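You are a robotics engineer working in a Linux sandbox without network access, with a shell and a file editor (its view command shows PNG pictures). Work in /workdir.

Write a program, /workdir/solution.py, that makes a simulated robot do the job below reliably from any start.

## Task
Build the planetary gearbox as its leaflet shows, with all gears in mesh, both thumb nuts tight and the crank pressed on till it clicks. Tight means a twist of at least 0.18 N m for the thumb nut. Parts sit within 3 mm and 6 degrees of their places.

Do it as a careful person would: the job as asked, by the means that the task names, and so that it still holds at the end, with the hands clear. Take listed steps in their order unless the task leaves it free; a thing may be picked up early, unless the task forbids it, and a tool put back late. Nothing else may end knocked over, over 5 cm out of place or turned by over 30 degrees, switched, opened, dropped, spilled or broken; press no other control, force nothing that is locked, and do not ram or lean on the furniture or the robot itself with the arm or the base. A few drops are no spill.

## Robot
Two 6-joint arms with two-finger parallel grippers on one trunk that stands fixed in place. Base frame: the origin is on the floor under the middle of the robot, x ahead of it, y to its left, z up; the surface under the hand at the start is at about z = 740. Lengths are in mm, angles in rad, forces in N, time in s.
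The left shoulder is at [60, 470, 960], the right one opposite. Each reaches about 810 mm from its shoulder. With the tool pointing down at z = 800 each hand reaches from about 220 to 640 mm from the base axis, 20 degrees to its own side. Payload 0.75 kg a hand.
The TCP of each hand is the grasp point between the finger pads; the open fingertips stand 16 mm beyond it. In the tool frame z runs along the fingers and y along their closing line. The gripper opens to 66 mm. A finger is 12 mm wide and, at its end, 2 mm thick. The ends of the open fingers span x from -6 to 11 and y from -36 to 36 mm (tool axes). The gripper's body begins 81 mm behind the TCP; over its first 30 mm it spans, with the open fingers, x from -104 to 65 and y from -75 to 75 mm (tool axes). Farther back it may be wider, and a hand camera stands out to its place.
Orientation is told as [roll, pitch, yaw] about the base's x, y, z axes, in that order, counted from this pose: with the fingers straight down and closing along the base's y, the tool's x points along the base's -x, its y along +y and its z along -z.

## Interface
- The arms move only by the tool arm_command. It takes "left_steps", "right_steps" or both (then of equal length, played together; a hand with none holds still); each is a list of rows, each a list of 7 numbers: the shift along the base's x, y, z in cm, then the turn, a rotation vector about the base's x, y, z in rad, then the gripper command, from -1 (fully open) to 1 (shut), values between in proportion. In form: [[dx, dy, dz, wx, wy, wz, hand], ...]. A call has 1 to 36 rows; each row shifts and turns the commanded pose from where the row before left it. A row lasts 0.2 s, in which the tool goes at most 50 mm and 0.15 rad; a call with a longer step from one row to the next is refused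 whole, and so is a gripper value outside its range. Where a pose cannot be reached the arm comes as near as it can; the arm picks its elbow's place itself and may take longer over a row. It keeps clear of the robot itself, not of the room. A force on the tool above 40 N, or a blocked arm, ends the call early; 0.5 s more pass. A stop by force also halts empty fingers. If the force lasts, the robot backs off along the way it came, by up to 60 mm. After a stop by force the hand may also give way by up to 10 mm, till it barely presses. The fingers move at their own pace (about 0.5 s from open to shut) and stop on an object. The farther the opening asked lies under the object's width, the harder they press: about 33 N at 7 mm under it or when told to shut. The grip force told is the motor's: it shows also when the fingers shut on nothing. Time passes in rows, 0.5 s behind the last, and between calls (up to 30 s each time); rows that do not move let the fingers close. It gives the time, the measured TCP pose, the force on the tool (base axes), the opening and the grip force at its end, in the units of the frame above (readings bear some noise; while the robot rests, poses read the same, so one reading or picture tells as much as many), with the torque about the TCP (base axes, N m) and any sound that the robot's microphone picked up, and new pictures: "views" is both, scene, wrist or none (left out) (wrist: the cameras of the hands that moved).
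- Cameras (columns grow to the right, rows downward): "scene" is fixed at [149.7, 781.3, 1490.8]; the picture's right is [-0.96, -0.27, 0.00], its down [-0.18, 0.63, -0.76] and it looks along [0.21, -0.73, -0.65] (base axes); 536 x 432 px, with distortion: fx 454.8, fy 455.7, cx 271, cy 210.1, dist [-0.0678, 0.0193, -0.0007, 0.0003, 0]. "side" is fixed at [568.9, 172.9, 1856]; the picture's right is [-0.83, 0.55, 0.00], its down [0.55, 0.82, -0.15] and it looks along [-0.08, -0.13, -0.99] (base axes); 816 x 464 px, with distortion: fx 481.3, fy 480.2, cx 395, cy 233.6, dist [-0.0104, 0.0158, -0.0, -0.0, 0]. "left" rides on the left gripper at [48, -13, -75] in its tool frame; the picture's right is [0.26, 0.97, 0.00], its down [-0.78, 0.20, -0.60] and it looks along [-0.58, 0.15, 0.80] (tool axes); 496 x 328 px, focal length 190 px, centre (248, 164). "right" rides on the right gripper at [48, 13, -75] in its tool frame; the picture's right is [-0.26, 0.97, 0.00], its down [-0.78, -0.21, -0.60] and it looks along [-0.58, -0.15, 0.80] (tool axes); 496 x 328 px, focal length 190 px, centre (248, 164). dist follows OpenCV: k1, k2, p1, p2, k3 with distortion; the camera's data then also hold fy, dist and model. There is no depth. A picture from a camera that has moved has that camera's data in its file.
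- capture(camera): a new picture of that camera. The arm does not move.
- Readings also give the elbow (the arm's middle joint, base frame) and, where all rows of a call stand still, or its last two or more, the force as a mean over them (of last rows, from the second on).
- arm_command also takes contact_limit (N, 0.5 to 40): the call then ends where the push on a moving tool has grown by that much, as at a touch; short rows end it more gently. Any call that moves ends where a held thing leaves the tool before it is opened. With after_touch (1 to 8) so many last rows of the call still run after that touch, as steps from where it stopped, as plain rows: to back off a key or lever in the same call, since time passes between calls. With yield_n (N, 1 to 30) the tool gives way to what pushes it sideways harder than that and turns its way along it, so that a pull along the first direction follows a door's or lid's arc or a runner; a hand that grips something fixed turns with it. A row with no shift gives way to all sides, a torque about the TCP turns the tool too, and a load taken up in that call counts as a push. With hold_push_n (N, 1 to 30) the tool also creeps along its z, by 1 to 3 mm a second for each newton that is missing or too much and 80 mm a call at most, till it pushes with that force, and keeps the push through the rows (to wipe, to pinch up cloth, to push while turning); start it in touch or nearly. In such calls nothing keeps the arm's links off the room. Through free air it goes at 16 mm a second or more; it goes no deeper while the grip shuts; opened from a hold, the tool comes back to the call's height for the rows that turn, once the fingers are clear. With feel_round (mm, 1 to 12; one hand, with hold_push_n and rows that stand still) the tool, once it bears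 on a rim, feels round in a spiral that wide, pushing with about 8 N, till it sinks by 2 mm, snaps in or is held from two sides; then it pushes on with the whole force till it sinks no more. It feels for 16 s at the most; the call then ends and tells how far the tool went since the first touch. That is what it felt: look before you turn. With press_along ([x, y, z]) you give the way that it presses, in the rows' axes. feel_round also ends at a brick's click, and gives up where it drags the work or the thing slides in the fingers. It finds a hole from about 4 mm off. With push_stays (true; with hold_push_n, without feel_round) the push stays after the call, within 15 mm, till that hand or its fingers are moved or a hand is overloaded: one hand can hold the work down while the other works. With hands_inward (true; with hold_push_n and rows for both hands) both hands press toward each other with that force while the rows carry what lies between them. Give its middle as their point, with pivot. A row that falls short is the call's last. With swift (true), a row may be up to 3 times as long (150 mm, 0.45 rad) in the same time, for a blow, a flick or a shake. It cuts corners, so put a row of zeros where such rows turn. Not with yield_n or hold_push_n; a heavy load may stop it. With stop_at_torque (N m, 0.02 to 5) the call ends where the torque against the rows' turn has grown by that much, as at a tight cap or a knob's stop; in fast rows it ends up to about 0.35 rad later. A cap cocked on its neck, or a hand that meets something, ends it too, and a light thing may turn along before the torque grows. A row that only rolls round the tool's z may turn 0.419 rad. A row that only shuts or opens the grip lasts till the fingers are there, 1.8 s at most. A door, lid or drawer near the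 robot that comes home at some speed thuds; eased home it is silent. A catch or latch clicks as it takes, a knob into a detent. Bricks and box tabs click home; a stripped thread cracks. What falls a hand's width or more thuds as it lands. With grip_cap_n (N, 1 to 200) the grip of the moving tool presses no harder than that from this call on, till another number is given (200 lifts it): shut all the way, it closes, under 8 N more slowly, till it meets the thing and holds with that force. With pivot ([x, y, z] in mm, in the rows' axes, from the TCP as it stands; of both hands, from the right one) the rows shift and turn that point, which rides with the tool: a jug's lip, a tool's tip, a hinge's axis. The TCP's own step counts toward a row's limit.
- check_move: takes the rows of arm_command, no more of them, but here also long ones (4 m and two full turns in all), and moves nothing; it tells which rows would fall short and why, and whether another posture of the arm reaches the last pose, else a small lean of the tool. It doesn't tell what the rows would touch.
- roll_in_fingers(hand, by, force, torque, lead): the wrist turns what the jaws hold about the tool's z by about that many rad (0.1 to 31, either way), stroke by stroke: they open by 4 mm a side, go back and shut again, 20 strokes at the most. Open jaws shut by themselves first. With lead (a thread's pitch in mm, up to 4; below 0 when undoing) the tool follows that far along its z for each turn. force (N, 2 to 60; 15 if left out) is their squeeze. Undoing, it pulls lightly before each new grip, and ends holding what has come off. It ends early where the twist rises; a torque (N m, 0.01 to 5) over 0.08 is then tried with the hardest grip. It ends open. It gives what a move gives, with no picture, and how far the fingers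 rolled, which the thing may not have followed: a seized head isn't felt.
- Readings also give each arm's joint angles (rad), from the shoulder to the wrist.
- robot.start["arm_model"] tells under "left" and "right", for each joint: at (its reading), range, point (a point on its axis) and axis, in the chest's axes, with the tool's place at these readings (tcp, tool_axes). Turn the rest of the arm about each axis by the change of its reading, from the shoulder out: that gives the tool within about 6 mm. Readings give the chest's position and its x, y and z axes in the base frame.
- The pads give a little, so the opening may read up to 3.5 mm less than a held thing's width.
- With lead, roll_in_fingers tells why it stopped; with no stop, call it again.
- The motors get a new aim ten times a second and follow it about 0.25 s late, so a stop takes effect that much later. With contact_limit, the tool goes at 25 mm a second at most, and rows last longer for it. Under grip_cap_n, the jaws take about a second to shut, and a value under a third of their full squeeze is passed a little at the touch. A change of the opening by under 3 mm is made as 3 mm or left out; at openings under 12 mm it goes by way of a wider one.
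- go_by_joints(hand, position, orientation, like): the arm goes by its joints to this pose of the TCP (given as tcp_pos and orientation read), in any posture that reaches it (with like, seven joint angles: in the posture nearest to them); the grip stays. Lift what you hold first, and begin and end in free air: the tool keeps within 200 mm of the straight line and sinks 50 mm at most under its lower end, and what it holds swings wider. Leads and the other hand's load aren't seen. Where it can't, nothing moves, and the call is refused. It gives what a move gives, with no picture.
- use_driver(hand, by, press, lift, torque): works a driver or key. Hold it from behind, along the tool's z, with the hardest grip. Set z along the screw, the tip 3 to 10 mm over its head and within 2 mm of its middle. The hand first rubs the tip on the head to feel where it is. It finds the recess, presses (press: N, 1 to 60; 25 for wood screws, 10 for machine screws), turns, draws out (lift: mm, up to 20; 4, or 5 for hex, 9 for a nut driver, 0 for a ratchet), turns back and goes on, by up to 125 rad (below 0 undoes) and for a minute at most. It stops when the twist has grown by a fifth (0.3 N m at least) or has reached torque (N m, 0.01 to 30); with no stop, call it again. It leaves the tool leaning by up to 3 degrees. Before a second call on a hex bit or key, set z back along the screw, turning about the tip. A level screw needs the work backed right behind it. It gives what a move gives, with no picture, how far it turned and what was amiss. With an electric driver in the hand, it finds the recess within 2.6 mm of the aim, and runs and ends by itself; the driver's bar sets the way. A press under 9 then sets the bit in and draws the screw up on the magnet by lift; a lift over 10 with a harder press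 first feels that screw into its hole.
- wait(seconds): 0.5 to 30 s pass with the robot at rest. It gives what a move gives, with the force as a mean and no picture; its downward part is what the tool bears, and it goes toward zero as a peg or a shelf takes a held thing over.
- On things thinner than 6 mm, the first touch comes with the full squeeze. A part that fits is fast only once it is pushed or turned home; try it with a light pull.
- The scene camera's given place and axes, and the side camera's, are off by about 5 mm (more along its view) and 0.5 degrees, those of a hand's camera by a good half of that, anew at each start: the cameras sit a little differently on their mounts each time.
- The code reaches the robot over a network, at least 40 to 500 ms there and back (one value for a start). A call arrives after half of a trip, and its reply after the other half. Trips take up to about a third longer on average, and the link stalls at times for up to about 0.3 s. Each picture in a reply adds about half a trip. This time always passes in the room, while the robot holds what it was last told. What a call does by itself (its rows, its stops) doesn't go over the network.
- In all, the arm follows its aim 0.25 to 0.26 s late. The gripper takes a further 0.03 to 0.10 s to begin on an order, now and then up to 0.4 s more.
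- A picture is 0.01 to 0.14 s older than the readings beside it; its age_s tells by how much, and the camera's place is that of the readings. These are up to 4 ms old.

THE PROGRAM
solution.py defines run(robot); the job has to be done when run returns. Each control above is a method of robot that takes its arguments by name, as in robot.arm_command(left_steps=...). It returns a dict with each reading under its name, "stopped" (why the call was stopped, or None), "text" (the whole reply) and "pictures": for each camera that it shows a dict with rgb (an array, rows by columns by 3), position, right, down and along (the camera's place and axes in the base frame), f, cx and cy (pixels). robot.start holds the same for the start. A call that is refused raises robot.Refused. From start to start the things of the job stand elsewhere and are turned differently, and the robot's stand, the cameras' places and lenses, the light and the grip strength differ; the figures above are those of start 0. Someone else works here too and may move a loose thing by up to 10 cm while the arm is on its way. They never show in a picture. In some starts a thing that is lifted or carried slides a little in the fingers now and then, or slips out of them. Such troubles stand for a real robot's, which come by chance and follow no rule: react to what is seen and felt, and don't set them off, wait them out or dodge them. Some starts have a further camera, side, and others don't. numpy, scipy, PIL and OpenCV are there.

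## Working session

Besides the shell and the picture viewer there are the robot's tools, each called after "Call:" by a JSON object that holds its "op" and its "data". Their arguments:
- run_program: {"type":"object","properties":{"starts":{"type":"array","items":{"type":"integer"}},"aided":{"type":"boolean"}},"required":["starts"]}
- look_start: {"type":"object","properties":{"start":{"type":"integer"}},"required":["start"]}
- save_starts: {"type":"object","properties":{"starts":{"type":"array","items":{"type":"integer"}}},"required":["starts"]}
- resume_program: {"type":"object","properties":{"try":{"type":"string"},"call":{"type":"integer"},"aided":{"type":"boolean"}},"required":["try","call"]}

Start 0 reads:
t: 0.0
left_tcp_pos: [340.8, 93.8, 978.5]
left_orientation: [0.018, 0.014, -0.002]
left_ft_force: [-0.9, -0.8, -0.1]
left_ft_torque: [-0.01, 0.0, -0.01]
left_gripper_width: 65.9
left_finger_force: 0.1
left_joint angles: [0.93, 0.415, 0.0, 1.262, 0.002, 1.487, 0.927]
left_elbow: [165.0, 328.9, 1209.9]
right_tcp_pos: [259.5, -129.7, 1085.9]
right_orientation: [-0.019, 0.007, 0.0]
right_ft_force: [0.3, 0.6, -0.5]
right_ft_torque: [0.01, 0.03, 0.01]
right_gripper_width: 65.9
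right_finger_force: 0.0
right_joint angles: [1.042, 0.14, 0.0, 1.309, -0.003, 1.712, 1.04]
right_elbow: [111.0, -383.0, 1249.1]
chest position: [-0.2, 0.1, 960.0]
chest axes: [[1.0, 0.0, 0.0], [0.0, 1.0, 0.0], [0.0, 0.0, 1.0]]
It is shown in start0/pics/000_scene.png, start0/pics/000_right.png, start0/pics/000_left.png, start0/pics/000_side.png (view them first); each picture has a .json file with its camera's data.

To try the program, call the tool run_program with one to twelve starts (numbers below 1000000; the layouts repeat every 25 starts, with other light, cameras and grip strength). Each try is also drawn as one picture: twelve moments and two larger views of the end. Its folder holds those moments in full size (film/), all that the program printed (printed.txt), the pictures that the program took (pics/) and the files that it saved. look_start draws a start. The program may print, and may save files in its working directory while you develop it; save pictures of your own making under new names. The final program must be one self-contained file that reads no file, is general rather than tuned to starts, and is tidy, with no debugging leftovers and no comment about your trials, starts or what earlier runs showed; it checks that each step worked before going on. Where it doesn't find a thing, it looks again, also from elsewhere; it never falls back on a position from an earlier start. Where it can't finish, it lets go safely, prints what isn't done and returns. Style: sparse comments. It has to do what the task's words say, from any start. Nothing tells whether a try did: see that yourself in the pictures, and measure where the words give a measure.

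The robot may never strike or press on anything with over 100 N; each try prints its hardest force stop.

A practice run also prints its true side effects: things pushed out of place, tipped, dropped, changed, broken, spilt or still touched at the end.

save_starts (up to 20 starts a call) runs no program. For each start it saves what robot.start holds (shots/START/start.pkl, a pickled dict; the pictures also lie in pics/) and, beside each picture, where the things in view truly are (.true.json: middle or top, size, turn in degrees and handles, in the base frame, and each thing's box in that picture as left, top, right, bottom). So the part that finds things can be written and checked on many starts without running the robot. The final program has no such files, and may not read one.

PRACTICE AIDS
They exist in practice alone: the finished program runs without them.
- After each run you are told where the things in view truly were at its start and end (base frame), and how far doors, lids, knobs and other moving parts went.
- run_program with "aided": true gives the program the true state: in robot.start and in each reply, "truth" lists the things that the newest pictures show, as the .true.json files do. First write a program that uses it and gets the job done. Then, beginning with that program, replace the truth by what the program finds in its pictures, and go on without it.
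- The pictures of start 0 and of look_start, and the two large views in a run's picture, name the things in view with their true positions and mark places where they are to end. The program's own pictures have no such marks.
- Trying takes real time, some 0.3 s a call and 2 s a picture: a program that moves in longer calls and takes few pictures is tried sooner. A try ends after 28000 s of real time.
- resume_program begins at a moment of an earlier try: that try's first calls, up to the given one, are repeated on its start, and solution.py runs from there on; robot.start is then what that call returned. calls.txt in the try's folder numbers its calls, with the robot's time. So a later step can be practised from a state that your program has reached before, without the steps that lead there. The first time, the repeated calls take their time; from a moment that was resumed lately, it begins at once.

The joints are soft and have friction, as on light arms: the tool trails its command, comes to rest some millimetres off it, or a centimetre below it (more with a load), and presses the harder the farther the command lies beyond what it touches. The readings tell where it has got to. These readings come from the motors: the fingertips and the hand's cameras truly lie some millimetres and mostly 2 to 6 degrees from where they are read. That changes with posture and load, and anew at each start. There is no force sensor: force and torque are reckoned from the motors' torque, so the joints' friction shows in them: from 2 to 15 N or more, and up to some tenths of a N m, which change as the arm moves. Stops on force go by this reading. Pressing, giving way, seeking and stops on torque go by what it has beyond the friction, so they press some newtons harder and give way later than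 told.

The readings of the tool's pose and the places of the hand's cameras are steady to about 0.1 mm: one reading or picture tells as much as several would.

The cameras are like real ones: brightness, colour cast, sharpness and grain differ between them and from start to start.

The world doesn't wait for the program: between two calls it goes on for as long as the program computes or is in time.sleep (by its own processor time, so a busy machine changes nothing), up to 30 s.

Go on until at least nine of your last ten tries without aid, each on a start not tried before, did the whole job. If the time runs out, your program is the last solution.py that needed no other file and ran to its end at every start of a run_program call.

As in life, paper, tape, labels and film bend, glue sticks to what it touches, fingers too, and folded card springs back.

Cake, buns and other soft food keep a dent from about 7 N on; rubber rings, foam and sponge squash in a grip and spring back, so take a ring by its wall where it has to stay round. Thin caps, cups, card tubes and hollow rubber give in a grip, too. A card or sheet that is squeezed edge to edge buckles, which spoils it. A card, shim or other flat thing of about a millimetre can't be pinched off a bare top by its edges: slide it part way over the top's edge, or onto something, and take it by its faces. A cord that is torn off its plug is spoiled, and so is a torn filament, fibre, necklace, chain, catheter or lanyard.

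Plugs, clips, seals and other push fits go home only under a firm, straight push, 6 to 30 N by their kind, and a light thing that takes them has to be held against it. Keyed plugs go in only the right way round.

```bash
cd /workdir; ls -laR . | head -60; nproc; free -g; python3 -c "import cv2, numpy, scipy; print(cv2.__version__, numpy.__version__, scipy.__version__)"
```

```text
.:
total 16
drwxr-xr-x  4 agent agent 4096 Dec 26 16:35 .
drwxr-xr-x 22 root  root  4096 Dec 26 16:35 ..
drwxr-xr-x  2 agent agent 4096 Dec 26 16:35 pics
drwxr-xr-x  3 agent agent 4096 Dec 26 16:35 start0

./pics:
total 8
drwxr-xr-x 2 agent agent 4096 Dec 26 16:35 .
drwxr-xr-x 4 agent agent 4096 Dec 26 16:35 ..

./start0:
total 12
drwxr-xr-x 3 agent agent 4096 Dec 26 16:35 .
drwxr-xr-x 4 agent agent 4096 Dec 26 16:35 ..
drwxr-xr-x 2 agent agent 4096 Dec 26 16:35 pics

./start0/pics:
total 1396
drwxr-xr-x 2 agent agent   4096 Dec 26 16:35 .
drwxr-xr-x 3 agent agent   4096 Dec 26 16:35 ..
-rw-r--r-- 1 agent agent    194 Jan  1  1970 000_left.json
-rw-r--r-- 1 agent agent 229029 Jan  1  1970 000_left.png
-rw-r--r-- 1 agent agent    196 Jan  1  1970 000_right.json
-rw-r--r-- 1 agent agent 256865 Jan  1  1970 000_right.png
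-rw-r--r-- 1 agent agent    275 Jan  1  1970 000_scene.json
-rw-r--r-- 1 agent agent 398797 Jan  1  1970 000_scene.png
-rw-r--r-- 1 agent agent    270 Jan  1  1970 000_side.json
-rw-r--r-- 1 agent agent 515067 Jan  1  1970 000_side.png
2
               total        used        free      shared  buff/cache   available
Mem:               3           0           3           0           0           3
Swap:              0           0           0
4.12.0 2.3.5 1.16.1
```

View /workdir/start0/pics/000_scene.png

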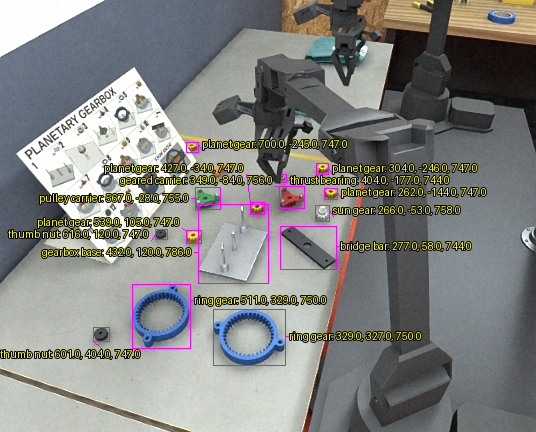

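View /workdir/start0/pics/000_side.png

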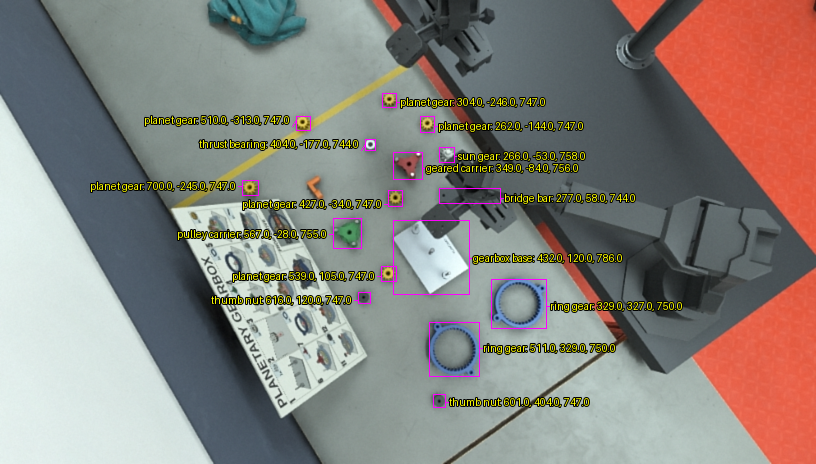

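View /workdir/start0/pics/000_left.png

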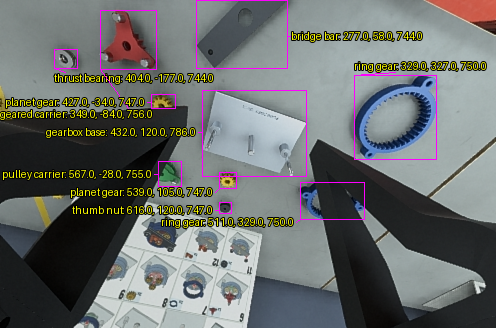

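View /workdir/start0/pics/000_right.png

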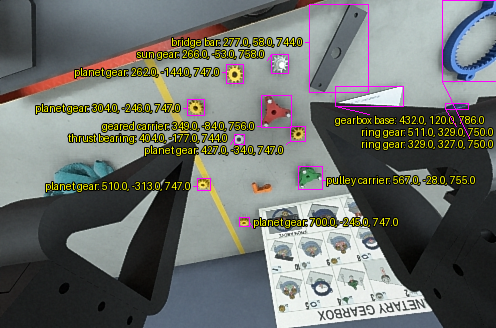

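Call:
{"op": "save_starts", "data": {"starts": [0,1,2,3,4,5,6,7,8,9,10,11,12,13,14,15,16,17,18,19]}}

```text
shots/0: start.pkl, pics/000_scene.true.json, pics/000_right.true.json, pics/000_left.true.json, pics/000_side.true.json
shots/1: start.pkl, pics/000_scene.true.json, pics/000_right.true.json, pics/000_left.true.json, pics/000_side.true.json
shots/2: start.pkl, pics/000_scene.true.json, pics/000_right.true.json, pics/000_left.true.json, pics/000_side.true.json
shots/3: start.pkl, pics/000_scene.true.json, pics/000_right.true.json, pics/000_left.true.json, pics/000_side.true.json
shots/4: start.pkl, pics/000_scene.true.json, pics/000_right.true.json, pics/000_left.true.json, pics/000_side.true.json
shots/5: start.pkl, pics/000_scene.true.json, pics/000_right.true.json, pics/000_left.true.json, pics/000_side.true.json
shots/6: start.pkl, pics/000_scene.true.json, pics/000_right.true.json, pics/000_left.true.json, pics/000_side.true.json
shots/7: start.pkl, pics/000_scene.true.json, pics/000_right.true.json, pics/000_left.true.json, pics/000_side.true.json
shots/8: start.pkl, pics/000_scene.true.json, pics/000_right.true.json, pics/000_left.true.json, pics/000_side.true.json
shots/9: start.pkl, pics/000_scene.true.json, pics/000_right.true.json, pics/000_left.true.json, pics/000_side.true.json
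shots/10: start.pkl, pics/000_scene.true.json, pics/000_right.true.json, pics/000_left.true.json, pics/000_side.true.json
shots/11: start.pkl, pics/000_scene.true.json, pics/000_right.true.json, pics/000_left.true.json, pics/000_side.true.json
shots/12: start.pkl, pics/000_scene.true.json, pics/000_right.true.json, pics/000_left.true.json, pics/000_side.true.json
shots/13: start.pkl, pics/000_scene.true.json, pics/000_right.true.json, pics/000_left.true.json, pics/000_side.true.json
shots/14: start.pkl, pics/000_scene.true.json, pics/000_right.true.json, pics/000_left.true.json, pics/000_side.true.json
shots/15: start.pkl, pics/000_scene.true.json, pics/000_right.true.json, pics/000_left.true.json, pics/000_side.true.json
shots/16: start.pkl, pics/000_scene.true.json, pics/000_right.true.json, pics/000_left.true.json, pics/000_side.true.json
shots/17: start.pkl, pics/000_scene.true.json, pics/000_right.true.json, pics/000_left.true.json, pics/000_side.true.json
shots/18: start.pkl, pics/000_scene.true.json, pics/000_right.true.json, pics/000_left.true.json, pics/000_side.true.json
shots/19: start.pkl, pics/000_scene.true.json, pics/000_right.true.json, pics/000_left.true.json, pics/000_side.true.json
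```

```bash
cd /workdir; cat start0/pics/*.json; ls -R shots | head -40
```

```text
{"position": [293.2, 79.6, 1053.6], "right": [-0.2545, 0.9669, 0.0199], "down": [0.7842, 0.1942, 0.5894], "along": [0.566, 0.1656, -0.8076], "f": 190.1, "cx": 248.0, "cy": 164.0, "age_s": 0.051}{"position": [210.4, -116.3, 1160.6], "right": [0.2547, 0.9668, -0.0202], "down": [0.78, -0.193, 0.5952], "along": [0.5716, -0.1674, -0.8033], "f": 190.1, "cx": 248.0, "cy": 164.0, "age_s": 0.053}{"position": [149.7, 781.3, 1490.8], "right": [-0.9615, -0.2748, 0.0], "down": [-0.1797, 0.6289, -0.7564], "along": [0.2078, -0.7273, -0.6541], "f": 454.8, "cx": 271.0, "cy": 210.1, "fy": 455.7, "dist": [-0.0678, 0.0193, -0.0007, 0.0003, 0], "model": "radial", "age_s": 0.06}{"position": [568.9, 172.9, 1856.0], "right": [-0.8331, 0.5531, 0.0], "down": [0.5468, 0.8236, -0.1507], "along": [-0.0834, -0.1256, -0.9886], "f": 481.3, "cx": 395.0, "cy": 233.6, "fy": 480.2, "dist": [-0.0104, 0.0158, -0.0, -0.0, 0], "model": "radial", "age_s": 0.061}shots:
0
1
10
11
12
13
14
15
16
17
18
19
2
3
4
5
6
7
8
9

shots/0:
pics
start.pkl

shots/0/pics:
000_left.json
000_left.png
000_left.true.json
000_right.json
000_right.png
000_right.true.json
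000_scene.json
000_scene.png
000_scene.true.json
000_side.json
000_side.png
000_side.true.json
```

```bash
cd /workdir; cat shots/0/pics/000_side.true.json; echo; python3 -c "
import pickle
d=pickle.load(open('shots/0/start.pkl','rb'))
for k,v in d.items():
    if k=='pictures':
        for c,p in v.items(): print(c,{kk:(vv if kk!='rgb' else vv.shape) for kk,vv in p.items()})
    else: print(k,repr(v))
"
```

```text
{"time_s": 0.0, "things": [{"name": "gearbox base", "centre": [432.0, 120.0, 786.0], "size": [156.0, 110.0, 92.0], "yaw": -90.0, "tilt": 0, "foot_top_z": [740.0, 832.0], "box": [393, 220, 469, 294]}, {"name": "thrust bearing", "centre": [404.0, -177.0, 744.0], "size": [24.0, 24.0, 9.0], "yaw": -72.0, "tilt": 0, "foot_top_z": [740.0, 749.0], "box": [365, 139, 375, 150]}, {"name": "pulley carrier", "centre": [567.0, -28.0, 755.0], "size": [61.0, 70.0, 30.0], "yaw": -41.0, "tilt": 0, "foot_top_z": [740.0, 770.0], "box": [333, 218, 361, 248]}, {"name": "geared carrier", "centre": [349.0, -84.0, 756.0], "size": [61.0, 70.0, 33.0], "yaw": -170.0, "tilt": 0, "foot_top_z": [740.0, 773.0], "box": [393, 152, 422, 179]}, {"name": "ring gear", "centre": [511.0, 329.0, 750.0], "size": [141.0, 108.0, 20.0], "yaw": -87.0, "tilt": 0, "foot_top_z": [740.0, 760.0], "box": [429, 322, 479, 376]}, {"name": "ring gear", "centre": [329.0, 327.0, 750.0], "size": [141.0, 108.0, 20.0], "yaw": 179.0, "tilt": 0, "foot_top_z": [740.0, 760.0], "box": [491, 279, 546, 328]}, {"name": "planet gear", "centre": [304.0, -246.0, 747.0], "size": [34.0, 34.0, 14.0], "yaw": 129.0, "tilt": 0, "foot_top_z": [740.0, 754.0], "box": [382, 93, 396, 107]}, {"name": "planet gear", "centre": [427.0, -34.0, 747.0], "size": [34.0, 34.0, 14.0], "yaw": 115.0, "tilt": 0, "foot_top_z": [740.0, 754.0], "box": [388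, 190, 402, 206]}, {"name": "planet gear", "centre": [262.0, -144.0, 747.0], "size": [34.0, 34.0, 14.0], "yaw": -36.0, "tilt": 0, "foot_top_z": [740.0, 754.0], "box": [420, 116, 434, 132]}, {"name": "planet gear", "centre": [700.0, -245.0, 747.0], "size": [34.0, 34.0, 14.0], "yaw": 43.0, "tilt": 0, "foot_top_z": [740.0, 754.0], "box": [242, 180, 258, 195]}, {"name": "planet gear", "centre": [539.0, 105.0, 747.0], "size": [34.0, 34.0, 14.0], "yaw": -149.0, "tilt": 0, "foot_top_z": [740.0, 754.0], "box": [381, 266, 396, 281]}, {"name": "planet gear", "centre": [510.0, -313.0, 747.0], "size": [34.0, 34.0, 14.0], "yaw": -107.0, "tilt": 0, "foot_top_z": [740.0, 754.0], "box": [296, 116, 310, 130]}, {"name": "sun gear", "centre": [266.0, -53.0, 758.0], "size": [34.0, 34.0, 36.0], "yaw": -27.0, "tilt": 0, "foot_top_z": [740.0, 776.0], "box": [439, 147, 454, 162]}, {"name": "bridge bar", "centre": [277.0, 58.0, 744.0], "size": [144.0, 36.0, 8.0], "yaw": -34.0, "tilt": 0, "foot_top_z": [740.0, 748.0], "box": [439, 188, 500, 203]}, {"name": "thumb nut", "centre": [601.0, 404.0, 747.0], "size": [26.0, 26.0, 14.0], "yaw": -176.0, "tilt": 0, "foot_top_z": [740.0, 754.0], "box": [433, 394, 445, 407]}, {"name": "thumb nut", "centre": [616.0, 120.0, 747.0], "size": [26.0, 26.0, 14.0], "yaw": 6.0, "tilt": 0, "foot_top_z": [740.0, 754.0], "box": [358, 292, 370, 303]}]}
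stopped None
text 't: 0.0\nleft_tcp_pos: [340.8, 93.8, 978.5]\nleft_orientation: [0.018, 0.014, -0.002]\nleft_ft_force: [-0.9, -0.8, -0.1]\nleft_ft_torque: [-0.01, 0.0, -0.01]\nleft_gripper_width: 65.9\nleft_finger_force: 0.1\nleft_joint angles: [0.93, 0.415, 0.0, 1.262, 0.002, 1.487, 0.927]\nleft_elbow: [165.0, 328.9, 1209.9]\nright_tcp_pos: [259.5, -129.7, 1085.9]\nright_orientation: [-0.019, 0.007, 0.0]\nright_ft_force: [0.3, 0.6, -0.5]\nright_ft_torque: [0.01, 0.03, 0.01]\nright_gripper_width: 65.9\nright_finger_force: 0.0\nright_joint angles: [1.042, 0.14, 0.0, 1.309, -0.003, 1.712, 1.04]\nright_elbow: [111.0, -383.0, 1249.1]\nchest position: [-0.2, 0.1, 960.0]\nchest axes: [[1.0, 0.0, 0.0], [0.0, 1.0, 0.0], [0.0, 0.0, 1.0]]'
t 0.0
left_tcp_pos [340.8, 93.8, 978.5]
left_orientation [0.018, 0.014, -0.002]
left_ft_force [-0.9, -0.8, -0.1]
left_ft_torque [-0.01, 0.0, -0.01]
left_gripper_width 65.9
left_finger_force 0.1
left_joint angles [0.93, 0.415, 0.0, 1.262, 0.002, 1.487, 0.927]
left_elbow [165.0, 328.9, 1209.9]
right_tcp_pos [259.5, -129.7, 1085.9]
right_orientation [-0.019, 0.007, 0.0]
right_ft_force [0.3, 0.6, -0.5]
right_ft_torque [0.01, 0.03, 0.01]
right_gripper_width 65.9
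right_finger_force 0.0
right_joint angles [1.042, 0.14, 0.0, 1.309, -0.003, 1.712, 1.04]
right_elbow [111.0, -383.0, 1249.1]
chest position [-0.2, 0.1, 960.0]
chest axes [[1.0, 0.0, 0.0], [0.0, 1.0, 0.0], [0.0, 0.0, 1.0]]
scene {'position': array([ 149.7,  781.3, 1490.8]), 'right': array([-0.9615, -0.2748,  0.    ]), 'down': array([-0.1797,  0.6289, -0.7564]), 'along': array([ 0.2078, -0.7273, -0.6541]), 'f': 454.8, 'cx': 271.0, 'cy': 210.1, 'fy': 455.7, 'dist': array([-0.0678,  0.0193, -0.0007,  0.0003,  0.    ]), 'model': 'radial', 'age_s': 0.06, 'rgb': (432, 536, 3)}
right {'position': array([ 210.4, -116.3, 1160.6]), 'right': array([ 0.2547,  0.9668, -0.0202]), 'down': array([ 0.78  , -0.193 ,  0.5952]), 'along': array([ 0.5716, -0.1674, -0.8033]), 'f': 190.1, 'cx': 248.0, 'cy': 164.0, 'age_s': 0.053, 'rgb': (328, 496, 3)}
left {'position': array([ 293.2,   79.6, 1053.6]), 'right': array([-0.2545,  0.9669,  0.0199]), 'down': array([0.7842, 0.1942, 0.5894]), 'along': array([ 0.566 ,  0.1656, -0.8076]), 'f': 190.1, 'cx': 248.0, 'cy': 164.0, 'age_s': 0.051, 'rgb': (328, 496, 3)}
side {'position': array([ 568.9,  172.9, 1856. ]), 'right': array([-0.8331,  0.5531,  0.    ]), 'down': array([ 0.5468,  0.8236, -0.1507]), 'along': array([-0.0834, -0.1256, -0.9886]), 'f': 481.3, 'cx': 395.0, 'cy': 233.6, 'fy': 480.2, 'dist': array([-0.0104,  0.0158, -0.    , -0.    ,  0.    ]), 'model': 'radial', 'age_s': 0.061, 'rgb': (464, 816, 3)}
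arm_model {'left': {'at': [0.92956, 0.41591, 0.0, 1.2624, 0.00105, 1.48632, 0.92625], 'range': [[-3.05433, 3.05433], [-1.81514, 1.22173], [0.0, 0.0], [0.03491, 3.10669], [-3.05433, 3.05433], [-1.8326, 2.19911], [-3.05433, 3.05433]], 'point': [[60.0, 470.0, -48.0], [60.0, 470.0, 0.0], [60.0, 470.0, 0.0], [165.1, 329.2, 250.4], [284.0, 169.9, 228.9], [343.5, 90.2, 218.2], [342.0, 92.1, 113.5]], 'axis': [[0.0, 0.0, -1.0], [0.8013, 0.5982, 0.0], [0.0, 0.0, 0.0], [0.8013, 0.5982, 0.0], [-0.5948, 0.7967, 0.1073], [0.8013, 0.5983, -0.001], [0.0145, -0.0179, 0.9997]], 'slides': [False, False, False, False, False, False, False], 'tcp': [340.7, 93.8, 18.5], 'tool_axes': [[-0.9999, 0.0022, 0.0138], [0.0025, 0.9998, 0.0178], [-0.0137, 0.0179, -0.9997]]}, 'right': {'at': [1.04266, 0.1391, 0.0, 1.30952, -0.00279, 1.71269, 1.04057], 'range': [[-3.05433, 3.05433], [-1.81514, 1.22173], [0.0, 0.0], [0.03491, 3.10669], [-3.05433, 3.05433], [-1.8326, 2.19911], [-3.05433, 3.05433]], 'point': [[60.0, -470.0, -48.1], [60.0, -470.0, 0.0], [60.0, -470.0, 0.0], [110.7, -383.1, 288.9], [210.7, -211.7, 313.2], [260.7, -126.0, 325.4], [260.0, -127.9, 220.7]], 'axis': [[0.0, 0.0, 1.0], [-0.8637, 0.504, 0.0], [0.0, 0.0, 0.0], [-0.8637, 0.504, 0.0], [0.5002, 0.8573, 0.1219], [-0.8635, 0.5043, -0.0028], [-0.0075, -0.0185, -0.9998]], 'slides': [False, False, False, False, False, False, False], 'tcp': [259.3, -129.7, 125.7], 'tool_axes': [[-1.0, -0.0008, 0.0068], [-0.0009, 0.9998, -0.0185], [-0.0067, -0.0185, -0.9998]]}}
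```

Call:
{"op": "save_starts", "data": {"starts": [20,21,22,23,24,25,26,27,28,29,30,31,32,33,34,35,36,37,38,39]}}

```text
shots/20: start.pkl, pics/000_scene.true.json, pics/000_right.true.json, pics/000_left.true.json, pics/000_side.true.json
shots/21: start.pkl, pics/000_scene.true.json, pics/000_right.true.json, pics/000_left.true.json, pics/000_side.true.json
shots/22: start.pkl, pics/000_scene.true.json, pics/000_right.true.json, pics/000_left.true.json, pics/000_side.true.json
shots/23: start.pkl, pics/000_scene.true.json, pics/000_right.true.json, pics/000_left.true.json, pics/000_side.true.json
shots/24: start.pkl, pics/000_scene.true.json, pics/000_right.true.json, pics/000_left.true.json, pics/000_side.true.json
shots/25: start.pkl, pics/000_scene.true.json, pics/000_right.true.json, pics/000_left.true.json, pics/000_side.true.json
shots/26: start.pkl, pics/000_scene.true.json, pics/000_right.true.json, pics/000_left.true.json, pics/000_side.true.json
shots/27: start.pkl, pics/000_scene.true.json, pics/000_right.true.json, pics/000_left.true.json, pics/000_side.true.json
shots/28: start.pkl, pics/000_scene.true.json, pics/000_right.true.json, pics/000_left.true.json, pics/000_side.true.json
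shots/29: start.pkl, pics/000_scene.true.json, pics/000_right.true.json, pics/000_left.true.json, pics/000_side.true.json
shots/30: start.pkl, pics/000_scene.true.json, pics/000_right.true.json, pics/000_left.true.json, pics/000_side.true.json
shots/31: start.pkl, pics/000_scene.true.json, pics/000_right.true.json, pics/000_left.true.json, pics/000_side.true.json
shots/32: start.pkl, pics/000_scene.true.json, pics/000_right.true.json, pics/000_left.true.json, pics/000_side.true.json
shots/33: start.pkl, pics/000_scene.true.json, pics/000_right.true.json, pics/000_left.true.json, pics/000_side.true.json
shots/34: start.pkl, pics/000_scene.true.json, pics/000_right.true.json, pics/000_left.true.json, pics/000_side.true.json
shots/35: start.pkl, pics/000_scene.true.json, pics/000_right.true.json, pics/000_left.true.json, pics/000_side.true.json
shots/36: start.pkl, pics/000_scene.true.json, pics/000_right.true.json, pics/000_left.true.json, pics/000_side.true.json
shots/37: start.pkl, pics/000_scene.true.json, pics/000_right.true.json, pics/000_left.true.json, pics/000_side.true.json
shots/38: start.pkl, pics/000_scene.true.json, pics/000_right.true.json, pics/000_left.true.json, pics/000_side.true.json
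shots/39: start.pkl, pics/000_scene.true.json, pics/000_right.true.json, pics/000_left.true.json, pics/000_side.true.json
```

```bash
cd /workdir; mkdir -p dev/v; cat > dev/summ.py <<'E'
import json,glob,pickle,os
for s in range(40):
    d=pickle.load(open(f'shots/{s}/start.pkl','rb'))
    th={}
    for f in glob.glob(f'shots/{s}/pics/*.true.json'):
        for t in json.load(open(f))['things']:
            th[(t['name'],tuple(t['centre']))]=t
    print(s,list(d['pictures']),d['left_tcp_pos'],d['right_tcp_pos'],d['chest position'],len(th))
    print('   ',' '.join(f"{k[0].split()[0][:4]}({k[1][0]:.0f},{k[1][1]:.0f},{t['yaw']:.0f})" for k,t in sorted(th.items())), set(t['foot_top_z'][0] for t in th.values()))
E
python3 dev/summ.py
python3 -c "
import cv2
a=cv2.imread('shots/0/pics/000_scene.png');cv2.imwrite('dev/v/a.png',cv2.resize(a[60:380,0:380],None,fx=3.5,fy=3.5,interpolation=cv2.INTER_CUBIC))
"
```

```text
0 ['scene', 'right', 'left', 'side'] [340.8, 93.8, 978.5] [259.5, -129.7, 1085.9] [-0.2, 0.1, 960.0] 16
    brid(277,58,-34) gear(432,120,-90) gear(349,-84,-170) plan(262,-144,-36) plan(304,-246,129) plan(427,-34,115) plan(510,-313,-107) plan(539,105,-149) plan(700,-245,43) pull(567,-28,-41) ring(329,327,179) ring(511,329,-87) sun(266,-53,-27) thru(404,-177,-72) thum(601,404,-176) thum(616,120,6) {740.0}
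1 ['scene', 'right', 'left', 'side'] [343.4, 82.8, 979.6] [322.6, -144.1, 1043.5] [-0.2, -0.1, 960.0] 16
    brid(325,10,3) gear(514,-29,-152) gear(331,103,-164) hand(421,-171,27) plan(296,-229,172) plan(429,-320,28) plan(501,-205,114) plan(575,-318,-103) plan(632,-234,177) plan(670,-297,-131) pull(624,-482,166) ring(349,232,-168) ring(586,152,-9) sun(303,-167,161) thru(652,-61,-131) thum(561,324,57) {740.0, 734.0}
2 ['scene', 'right', 'left', 'side'] [334.2, 113.3, 979.0] [335.6, -108.8, 1045.9] [-0.0, 0.1, 960.0] 16
    brid(353,81,-94) gear(455,68,-93) gear(355,-246,147) plan(320,-111,154) plan(498,-238,-168) plan(544,-322,-41) plan(555,-6,88) plan(584,127,-63) plan(612,-234,94) pull(685,-182,7) ring(379,245,175) ring(556,275,94) sun(285,38,-109) thru(629,-109,-57) thum(446,441,-94) thum(638,164,8) {740.0}
3 ['scene', 'right', 'left', 'side'] [345.9, 70.6, 1023.5] [336.6, -247.7, 1087.9] [-0.0, 0.0, 960.1] 16
    brid(310,11,-125) gear(481,-7,-87) gear(617,-233,-65) plan(309,-234,114) plan(371,-168,-107) plan(412,-337,88) plan(426,-258,85) plan(534,-187,17) plan(689,-380,170) pull(409,-469,-107) ring(343,189,115) ring(555,165,-87) sun(509,-350,19) thru(652,-77,126) thum(457,288,37) thum(564,274,68) {740.0}
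4 ['scene', 'right', 'left', 'side'] [341.5, 87.9, 979.2] [352.5, -224.2, 1057.3] [-0.3, -0.1, 960.0] 16
    brid(405,35,-88) gear(521,-18,-78) gear(561,-167,-22) plan(343,-351,-166) plan(447,-239,-18) plan(466,-147,-156) plan(473,-400,29) plan(669,-421,-14) plan(730,-280,-21) pull(662,-175,61) ring(360,178,-179) ring(615,181,-33) sun(338,46,-33) thru(494,187,49) thum(457,319,94) thum(540,363,58) {740.0}
5 ['scene', 'right', 'left', 'side'] [278.7, 77.5, 1046.0] [314.0, -730.1, 1061.5] [-0.0, 0.1, 960.1] 16
    brid(343,23,-92) gear(456,69,-88) gear(431,-204,64) plan(543,-227,2) plan(552,11,-65) plan(616,-130,-38) plan(618,-311,112) plan(635,-69,89) plan(663,-207,167) pull(502,-335,177) ring(359,337,113) ring(561,303,-82) sun(285,148,118) thru(381,-83,41) thum(531,437,169) thum(587,90,120) {740.0}
6 ['scene', 'right', 'left', 'side'] [341.6, 87.4, 979.6] [356.0, -218.0, 1023.9] [0.1, 0.2, 960.0] 16
    brid(299,74,61) gear(469,34,11) gear(613,-68,177) plan(313,-275,-115) plan(325,-45,-59) plan(416,-298,-13) plan(484,-310,-107) plan(487,-387,42) plan(598,-213,159) pull(398,-134,174) ring(358,308,59) ring(535,243,-112) sun(286,-141,-179) thru(603,61,5) thum(386,150,92) thum(542,425,-100) {740.0}
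7 ['scene', 'right', 'left', 'side'] [339.9, 96.0, 1043.9] [356.1, -218.8, 1055.7] [-0.1, -0.1, 960.0] 16
    brid(320,10,30) gear(473,19,-84) gear(606,32,-34) plan(340,-337,180) plan(387,-236,-170) plan(492,-142,116) plan(519,-372,105) plan(626,-296,138) plan(656,-428,128) pull(390,-145,128) ring(352,266,157) ring(519,211,-92) sun(531,-283,-75) thru(307,-157,-59) thum(631,301,-57) thum(648,200,2) {740.0}
8 ['scene', 'right', 'left', 'side'] [327.7, 132.7, 1008.0] [259.2, -127.5, 1087.4] [0.0, -0.0, 960.0] 16
    brid(385,91,-103) gear(536,84,-167) gear(387,-47,-159) plan(295,-84,-46) plan(304,-142,-94) plan(393,-127,94) plan(541,-386,-135) plan(549,-78,-160) plan(615,-202,18) pull(665,-326,-157) ring(322,274,84) ring(552,264,-9) sun(490,-144,78) thru(456,-310,98) thum(528,406,-66) thum(582,381,102) {740.0}
9 ['scene', 'right', 'left', 'side'] [344.6, 76.8, 977.7] [395.4, -282.3, 1058.2] [0.1, -0.1, 960.1] 16
    brid(291,-43,99) gear(491,-20,-93) gear(609,-51,-89) plan(289,-378,156) plan(371,-215,6) plan(437,-156,-144) plan(464,-342,-137) plan(465,-478,-61) plan(627,-142,37) pull(517,-205,-96) ring(344,198,103) ring(506,212,9) sun(308,-230,-5) thru(273,-317,-120) thum(379,318,97) thum(659,270,43) {740.0}
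10 ['scene', 'right', 'left', 'side'] [288.1, -7.7, 977.9] [300.8, -371.5, 1071.8] [-0.1, -0.1, 960.0] 16
    brid(367,-107,-92) gear(484,-113,-112) gear(319,-258,-41) plan(285,-356,-144) plan(381,-463,-178) plan(540,-470,-38) plan(644,-65,-90) plan(661,-468,4) plan(680,-370,4) pull(422,-352,173) ring(389,129,-128) ring(575,127,-96) sun(350,-393,-97) thru(646,-181,-25) thum(309,250,22) thum(591,255,21) {740.0}
11 ['scene', 'right', 'left', 'side'] [330.5, 125.2, 980.4] [370.9, -191.8, 1005.6] [-0.1, -0.1, 960.0] 16
    brid(339,114,-44) gear(554,56,32) gear(304,-303,-87) plan(310,-94,106) plan(381,-231,23) plan(413,-386,69) plan(439,-81,100) plan(546,-337,11) plan(586,-141,-120) pull(568,-250,147) ring(365,288,72) ring(540,322,71) sun(340,-158,89) thru(430,-152,-105) thum(378,414,-114) thum(522,175,-81) {740.0}
12 ['scene', 'right', 'left', 'side'] [375.4, 182.1, 980.8] [386.7, -154.6, 979.8] [0.1, 0.0, 960.0] 16
    brid(426,53,-73) gear(600,101,1) gear(331,51,97) plan(351,-69,-115) plan(419,-326,38) plan(459,-189,-51) plan(542,-285,-37) plan(587,-40,-99) plan(613,-280,127) pull(585,-187,-34) ring(449,245,-1) ring(560,379,-179) sun(341,-265,-86) thru(503,-72,-177) thum(387,487,-59) thum(455,421,-138) {740.0}
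13 ['scene', 'right', 'left', 'side'] [336.8, 108.0, 1023.4] [389.8, -252.9, 1001.3] [0.0, 0.0, 960.0] 16
    brid(307,22,-86) gear(413,14,82) gear(647,-373,57) plan(313,-265,-156) plan(338,-183,-160) plan(380,-352,99) plan(406,-216,-60) plan(473,-159,-129) plan(572,-260,17) pull(587,-77,-160) ring(356,192,-10) ring(533,231,-115) sun(586,-189,72) thru(542,-314,108) thum(347,371,-120) thum(612,24,153) {740.0}
14 ['scene', 'right', 'left', 'side'] [273.4, 96.4, 1054.9] [356.6, -217.1, 1064.5] [0.1, -0.0, 960.1] 16
    brid(396,-3,90) gear(558,-30,124) gear(288,-14,134) plan(309,-376,61) plan(329,-243,-105) plan(426,-400,2) plan(426,-346,-101) plan(483,-306,106) plan(729,-318,6) pull(544,-204,49) ring(367,166,6) ring(550,182,-88) sun(408,-169,-158) thru(466,-232,67) thum(412,267,-61) thum(594,288,158) {740.0}
15 ['scene', 'right', 'left', 'side'] [287.0, 37.6, 1036.8] [355.8, -293.4, 1098.5] [-0.0, 0.0, 959.9] 16
    brid(278,115,-88) gear(554,-36,39) gear(495,-189,64) plan(308,-349,-39) plan(315,-201,48) plan(389,-202,-35) plan(488,-453,6) plan(541,-350,-132) plan(593,-185,-125) pull(657,-375,-106) ring(354,318,-10) ring(553,161,-50) sun(584,-245,-105) thru(409,122,-55) thum(551,340,147) thum(674,371,-128) {740.0}
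16 ['scene', 'right', 'left', 'side'] [346.5, 65.9, 1014.5] [299.7, -188.4, 1081.6] [0.0, -0.0, 960.0] 16
    brid(271,-61,-7) gear(421,13,-89) gear(558,-76,59) plan(278,-375,-130) plan(348,-171,152) plan(358,-414,63) plan(437,-325,-9) plan(530,-252,-83) plan(674,-227,64) pull(461,-135,-92) ring(301,214,-91) ring(524,198,-13) sun(595,-180,137) thru(573,93,16) thum(374,383,-92) thum(472,337,-71) {740.0}
17 ['scene', 'right', 'left', 'side'] [264.9, 117.4, 1069.7] [348.7, -230.4, 1071.2] [0.1, -0.1, 959.9] 16
    brid(313,179,-178) gear(480,89,-98) gear(339,-34,131) plan(306,70,42) plan(377,-119,166) plan(410,-187,99) plan(528,-138,-13) plan(613,-270,23) plan(635,-345,41) pull(621,-61,-14) ring(369,321,-35) ring(568,267,-92) sun(376,-333,-168) thru(580,99,-177) thum(501,394,109) thum(636,47,-36) {740.0}
18 ['scene', 'right', 'left', 'side'] [347.7, 56.8, 978.3] [439.5, -329.6, 1037.1] [0.2, 0.0, 960.0] 16
    brid(308,111,-137) gear(482,10,-2) gear(346,-152,-92) plan(296,-222,17) plan(300,-57,24) plan(384,-447,-147) plan(563,-272,-15) plan(568,-91,5) plan(637,-332,-82) pull(613,-161,-83) ring(356,266,-164) ring(537,164,-5) sun(428,-339,9) thru(540,-354,-28) thum(614,276,-87) thum(618,34,-155) {740.0}
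19 ['scene', 'right', 'left', 'side'] [342.2, 86.9, 1033.8] [310.7, -169.1, 1104.8] [-0.0, -0.2, 960.0] 16
    brid(341,36,159) gear(518,33,116) gear(328,-81,-52) plan(284,-311,-57) plan(421,-336,79) plan(465,-470,173) plan(495,-150,49) plan(509,-261,-136) plan(581,-285,141) pull(571,-150,11) ring(349,192,-91) ring(540,219,-89) sun(387,-234,-99) thru(341,-295,57) thum(566,371,-14) thum(672,255,-62) {740.0}
20 ['scene', 'right', 'left', 'side'] [309.0, 173.3, 1057.6] [386.0, -156.5, 979.4] [-0.0, -0.2, 960.2] 16
    brid(269,-28,-7) gear(381,130,67) gear(553,86,-33) plan(223,-95,76) plan(240,-169,71) plan(247,130,-42) plan(373,-262,-106) plan(411,-164,169) plan(505,-264,61) pull(430,-40,3) ring(333,398,122) ring(524,326,1) sun(566,-109,-168) thru(307,258,96) thum(512,454,-150) thum(548,205,-75) {740.0}
21 ['scene', 'right', 'left', 'side'] [287.1, -23.7, 976.7] [307.6, -402.4, 1009.3] [0.1, 0.0, 959.9] 16
    brid(347,-218,-61) gear(480,-152,-90) gear(447,-402,-29) plan(317,-446,34) plan(390,-502,-99) plan(492,-588,21) plan(531,-296,22) plan(604,-581,-44) plan(673,-234,-115) pull(606,-381,-135) ring(372,80,2) ring(529,98,85) sun(320,-19,165) thru(599,-152,-41) thum(511,216,129) thum(584,-42,-156) {740.0}
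22 ['scene', 'right', 'left', 'side'] [352.7, -1.9, 977.4] [415.8, -412.8, 1060.3] [0.1, 0.1, 960.2] 16
    brid(374,-51,-90) gear(523,-102,78) gear(483,-259,61) plan(339,-438,19) plan(362,-191,-86) plan(392,-339,119) plan(427,-459,48) plan(650,-160,-159) plan(714,-474,-53) pull(637,-304,104) ring(398,122,0) ring(607,174,-91) sun(733,-291,-85) thru(401,-251,-135) thum(505,270,82) thum(622,287,-60) {740.0}
23 ['scene', 'right', 'left', 'side'] [313.8, 163.7, 1037.0] [326.4, -135.4, 1033.7] [0.1, 0.2, 960.0] 16
    brid(297,161,-177) gear(506,110,4) gear(461,-75,-79) plan(241,-174,61) plan(319,-201,-59) plan(343,6,-13) plan(399,12,2) plan(473,-267,-47) plan(565,-74,-101) pull(408,-397,73) ring(338,341,31) ring(519,266,89) sun(428,-194,141) thru(270,106,79) thum(358,216,-24) thum(630,311,-86) {740.0}
24 ['scene', 'right', 'left', 'side'] [268.6, 108.7, 1078.0] [304.6, -179.4, 1077.6] [0.0, 0.0, 960.1] 16
    brid(374,46,142) gear(617,36,168) gear(474,-154,9) plan(358,-91,-120) plan(483,64,73) plan(490,-334,-67) plan(546,-96,-167) plan(567,-284,-101) plan(691,-169,-167) pull(756,-325,-53) ring(461,202,-4) ring(646,209,24) sun(314,-162,93) thru(424,-60,24) thum(520,383,174) thum(652,375,-136) {740.0}
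25 ['scene', 'right', 'left', 'side'] [271.5, 102.0, 1059.2] [264.3, -117.6, 1078.9] [-0.0, 0.1, 960.1] 16
    brid(277,58,-34) gear(432,120,-90) gear(349,-84,-170) plan(262,-144,-36) plan(304,-246,129) plan(427,-34,115) plan(510,-313,-107) plan(539,105,-149) plan(700,-245,43) pull(567,-28,-41) ring(329,327,179) ring(511,329,-87) sun(266,-53,-27) thru(404,-177,-72) thum(601,404,-176) thum(616,120,6) {740.0}
26 ['scene', 'right', 'left', 'side'] [328.0, 133.0, 1055.3] [320.0, -149.8, 1060.7] [-0.1, 0.1, 960.1] 16
    brid(325,10,3) gear(514,-29,-152) gear(331,103,-164) plan(296,-229,172) plan(429,-320,28) plan(501,-205,114) plan(575,-318,-103) plan(632,-234,177) plan(670,-297,-131) pull(624,-482,166) ring(349,232,-168) ring(586,152,-9) sun(303,-167,161) thru(652,-61,-131) thum(477,326,-149) thum(561,324,57) {740.0}
27 ['scene', 'right', 'left', 'side'] [315.9, 158.7, 1032.5] [272.8, -94.4, 1068.3] [0.1, -0.1, 960.0] 16
    brid(353,81,-94) gear(455,68,-93) gear(355,-245,147) plan(320,-110,154) plan(498,-238,-168) plan(544,-322,-41) plan(555,-6,88) plan(584,127,-63) plan(612,-234,94) pull(685,-182,7) ring(379,245,175) ring(556,276,94) sun(285,38,-109) thru(629,-109,-57) thum(446,441,-94) thum(638,164,8) {740.0}
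28 ['scene', 'right', 'left', 'side'] [349.7, 45.1, 1014.9] [349.5, -292.1, 1090.0] [-0.1, 0.0, 960.0] 16
    brid(310,11,-125) gear(481,-7,-87) gear(617,-234,-65) plan(309,-234,114) plan(371,-169,-107) plan(411,-337,88) plan(426,-259,85) plan(533,-188,17) plan(689,-380,170) pull(409,-469,-107) ring(343,188,115) ring(555,165,-87) sun(509,-350,19) thru(652,-77,126) thum(457,288,37) thum(564,274,68) {740.0}
29 ['scene', 'right', 'left', 'side'] [277.2, 83.0, 1057.2] [361.1, -261.6, 1065.9] [0.2, -0.1, 960.1] 16
    brid(405,35,-88) gear(521,-18,-78) gear(561,-167,-22) plan(343,-351,-166) plan(447,-239,-18) plan(466,-147,-156) plan(473,-400,29) plan(669,-421,-14) plan(730,-280,-21) pull(662,-175,61) ring(360,178,-179) ring(615,181,-33) sun(338,46,-33) thru(494,187,49) thum(457,319,94) thum(540,363,58) {740.0}
30 ['scene', 'right', 'left', 'side'] [265.0, 116.8, 1084.6] [314.1, -729.9, 1066.7] [0.1, 0.1, 960.0] 16
    brid(343,23,-92) gear(456,69,-88) gear(431,-204,64) plan(543,-227,2) plan(552,11,-65) plan(616,-130,-38) plan(618,-311,112) plan(635,-69,89) plan(663,-207,167) pull(502,-335,177) ring(359,337,113) ring(561,303,-82) sun(285,148,118) thru(381,-83,41) thum(531,437,169) thum(587,90,120) {740.0}
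31 ['scene', 'right', 'left', 'side'] [279.6, 74.0, 1046.8] [369.9, -193.0, 1014.5] [0.0, 0.1, 960.0] 16
    brid(299,74,61) gear(469,34,11) gear(613,-68,177) plan(313,-276,-115) plan(325,-45,-59) plan(416,-298,-13) plan(484,-310,-107) plan(487,-387,42) plan(598,-213,159) pull(398,-135,174) ring(358,308,59) ring(535,242,-112) sun(286,-141,-179) thru(603,60,5) thum(387,150,91) thum(542,425,-100) {740.0}
32 ['scene', 'right', 'left', 'side'] [282.4, 61.7, 1068.3] [339.8, -243.9, 1094.9] [0.2, -0.0, 960.0] 16
    brid(320,10,30) gear(473,19,-84) gear(606,32,-34) plan(340,-337,180) plan(387,-236,-170) plan(492,-142,116) plan(519,-372,105) plan(626,-295,138) plan(656,-428,128) pull(390,-145,128) ring(352,266,157) ring(519,211,-92) sun(531,-283,-75) thru(307,-157,-59) thum(631,302,-57) thum(648,200,2) {740.0}
33 ['scene', 'right', 'left', 'side'] [321.7, 147.1, 1025.6] [268.6, -105.8, 1080.0] [0.3, -0.1, 959.9] 16
    brid(385,91,-103) gear(536,84,-167) gear(387,-47,-159) plan(295,-84,-46) plan(304,-142,-94) plan(393,-127,94) plan(541,-386,-135) plan(549,-78,-160) plan(615,-202,18) pull(665,-326,-157) ring(322,274,84) ring(552,264,-9) sun(490,-144,78) thru(456,-310,98) thum(528,406,-66) thum(582,381,102) {740.0}
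34 ['scene', 'right', 'left', 'side'] [347.3, 63.2, 977.1] [371.2, -292.4, 1032.9] [0.0, 0.1, 960.1] 16
    brid(291,-43,99) gear(491,-20,-93) gear(609,-51,-89) plan(289,-378,156) plan(371,-215,6) plan(437,-156,-144) plan(464,-342,-137) plan(465,-478,-61) plan(627,-142,37) pull(517,-205,-96) ring(344,198,103) ring(506,212,9) sun(308,-230,-5) thru(273,-317,-120) thum(379,318,97) thum(659,270,43) {740.0}
35 ['scene', 'right', 'left', 'side'] [287.4, -19.9, 977.4] [385.5, -381.9, 1061.6] [0.1, 0.0, 959.9] 16
    brid(367,-107,-92) gear(484,-113,-112) gear(319,-258,-41) plan(285,-356,-144) plan(381,-463,-178) plan(540,-470,-38) plan(644,-65,-90) plan(661,-468,4) plan(680,-370,4) pull(422,-352,173) ring(389,129,-128) ring(575,127,-96) sun(350,-393,-97) thru(646,-181,-25) thum(309,250,22) thum(591,255,21) {740.0}
36 ['scene', 'right', 'left', 'side'] [372.3, 190.2, 1022.1] [316.2, -159.4, 1079.4] [0.1, 0.0, 960.1] 16
    brid(339,114,-44) gear(554,56,32) gear(304,-303,-87) plan(310,-94,106) plan(381,-231,23) plan(413,-386,69) plan(439,-80,100) plan(546,-337,11) plan(586,-141,-120) pull(568,-250,147) ring(365,288,72) ring(540,322,71) sun(340,-158,89) thru(430,-152,-105) thum(378,414,-114) thum(522,175,-81) {740.0}
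37 ['scene', 'right', 'left', 'side'] [320.0, 149.8, 1031.2] [325.4, -135.8, 1018.7] [0.1, 0.1, 960.1] 16
    brid(426,53,-73) gear(600,101,1) gear(331,51,97) plan(351,-69,-115) plan(419,-326,38) plan(459,-189,-51) plan(542,-285,-37) plan(587,-40,-99) plan(613,-280,127) pull(585,-187,-34) ring(449,245,-1) ring(560,378,-179) sun(341,-265,-86) thru(503,-72,-177) thum(387,487,-59) thum(455,421,-138) {740.0}
38 ['scene', 'right', 'left', 'side'] [338.1, 103.2, 1019.3] [355.4, -219.3, 1067.9] [-0.0, 0.1, 960.0] 16
    brid(307,22,-86) gear(413,14,82) gear(647,-373,57) plan(313,-265,-156) plan(338,-183,-160) plan(380,-352,99) plan(406,-216,-60) plan(473,-159,-129) plan(572,-260,17) pull(587,-77,-160) ring(356,192,-10) ring(533,231,-115) sun(586,-189,72) thru(542,-314,108) thum(347,371,-120) thum(612,24,153) {740.0}
39 ['scene', 'right', 'left', 'side'] [284.9, 52.4, 1041.1] [302.1, -183.4, 1103.2] [0.0, 0.1, 960.0] 16
    brid(396,-3,90) gear(558,-30,124) gear(288,-14,134) plan(309,-376,61) plan(329,-243,-105) plan(426,-400,2) plan(426,-346,-101) plan(483,-306,106) plan(729,-318,6) pull(544,-204,49) ring(367,166,6) ring(550,182,-88) sun(408,-169,-158) thru(466,-232,67) thum(412,267,-61) thum(594,288,158) {740.0}
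```

View /workdir/dev/v/a.png

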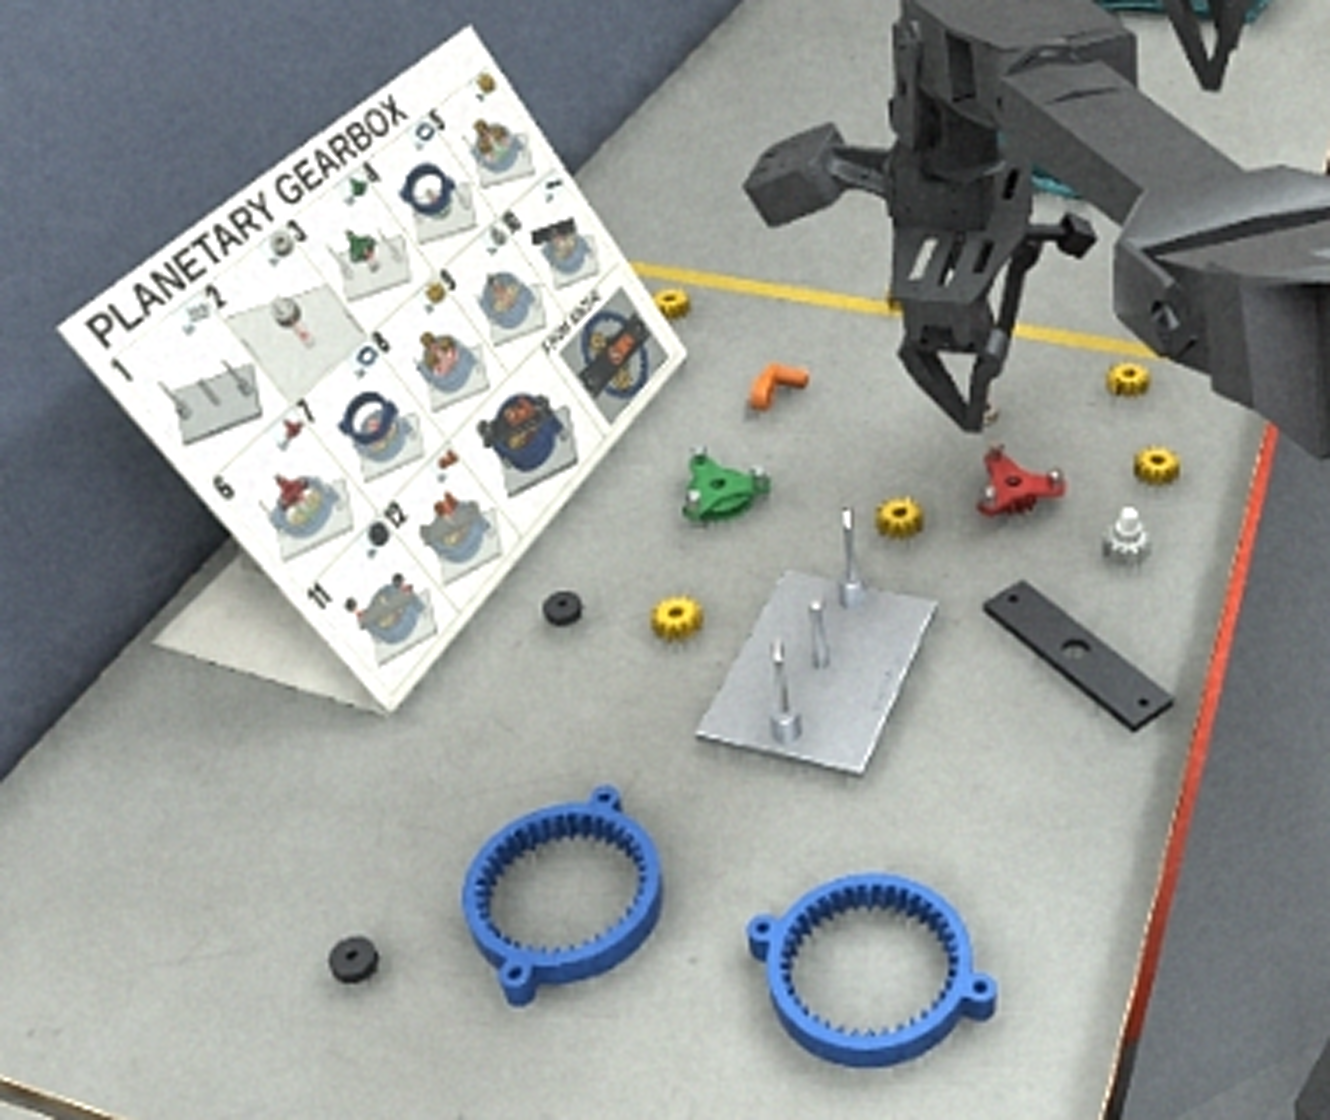

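```bash
cd /workdir; cat > dev/sheet.py <<'E'
import cv2,sys,numpy as np
def sheet(files,cols,out,scale=1.0,labels=None):
    ims=[cv2.imread(f) if isinstance(f,str) else f for f in files]
    ims=[cv2.resize(i,None,fx=scale,fy=scale,interpolation=cv2.INTER_AREA if scale<1 else cv2.INTER_CUBIC) for i in ims]
    h=max(i.shape[0] for i in ims);w=max(i.shape[1] for i in ims)
    rows=(len(ims)+cols-1)//cols
    S=np.zeros((rows*h,cols*w,3),np.uint8)
    for k,i in enumerate(ims):
        i=i.copy()
        if labels: cv2.putText(i,str(labels[k]),(3,14),0,0.5,(0,0,255),1)
        S[k//cols*h:k//cols*h+i.shape[0],k%cols*w:k%cols*w+i.shape[1]]=i
    cv2.imwrite(out,S)
if __name__=='__main__':
    sheet(sys.argv[4:],int(sys.argv[1]),sys.argv[3],float(sys.argv[2]),[f.split('/')[-1][:-4] if 'shots' not in f else f.split('/')[1] for f in sys.argv[4:]])
E
python3 dev/sheet.py 4 0.9 dev/v/a.png shots/{1,2,3,4,5,6,7,8,9,10,11,12}/pics/000_scene.png
python3 dev/sheet.py 3 0.8 dev/v/b.png shots/{1,2,3,4,5,6,7,8,9}/pics/000_side.png; grep -l crank shots/*/pics/*.true.json | head; grep -o '{"name": "hand[^}]*}' shots/1/pics/*.true.json
```

```text
shots/1/pics/000_left.true.json
shots/1/pics/000_right.true.json
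shots/1/pics/000_scene.true.json
shots/1/pics/000_side.true.json
shots/1/pics/000_left.true.json:{"name": "hand crank", "centre": [421.0, -171.0, 750.0], "size": [54.0, 24.0, 32.0], "yaw": 27.0, "tilt": 92, "foot_top_z": [734.0, 766.0], "box": [41, 48, 84, 92]}
shots/1/pics/000_right.true.json:{"name": "hand crank", "centre": [421.0, -171.0, 750.0], "size": [54.0, 24.0, 32.0], "yaw": 27.0, "tilt": 92, "foot_top_z": [734.0, 766.0], "box": [245, 98, 266, 126]}
shots/1/pics/000_scene.true.json:{"name": "hand crank", "centre": [421.0, -171.0, 750.0], "size": [54.0, 24.0, 32.0], "yaw": 27.0, "tilt": 92, "foot_top_z": [734.0, 766.0], "box": [263, 263, 287, 280]}
shots/1/pics/000_side.true.json:{"name": "hand crank", "centre": [421.0, -171.0, 750.0], "size": [54.0, 24.0, 32.0], "yaw": 27.0, "tilt": 92, "foot_top_z": [734.0, 766.0], "box": [409, 258, 414, 263]}
```

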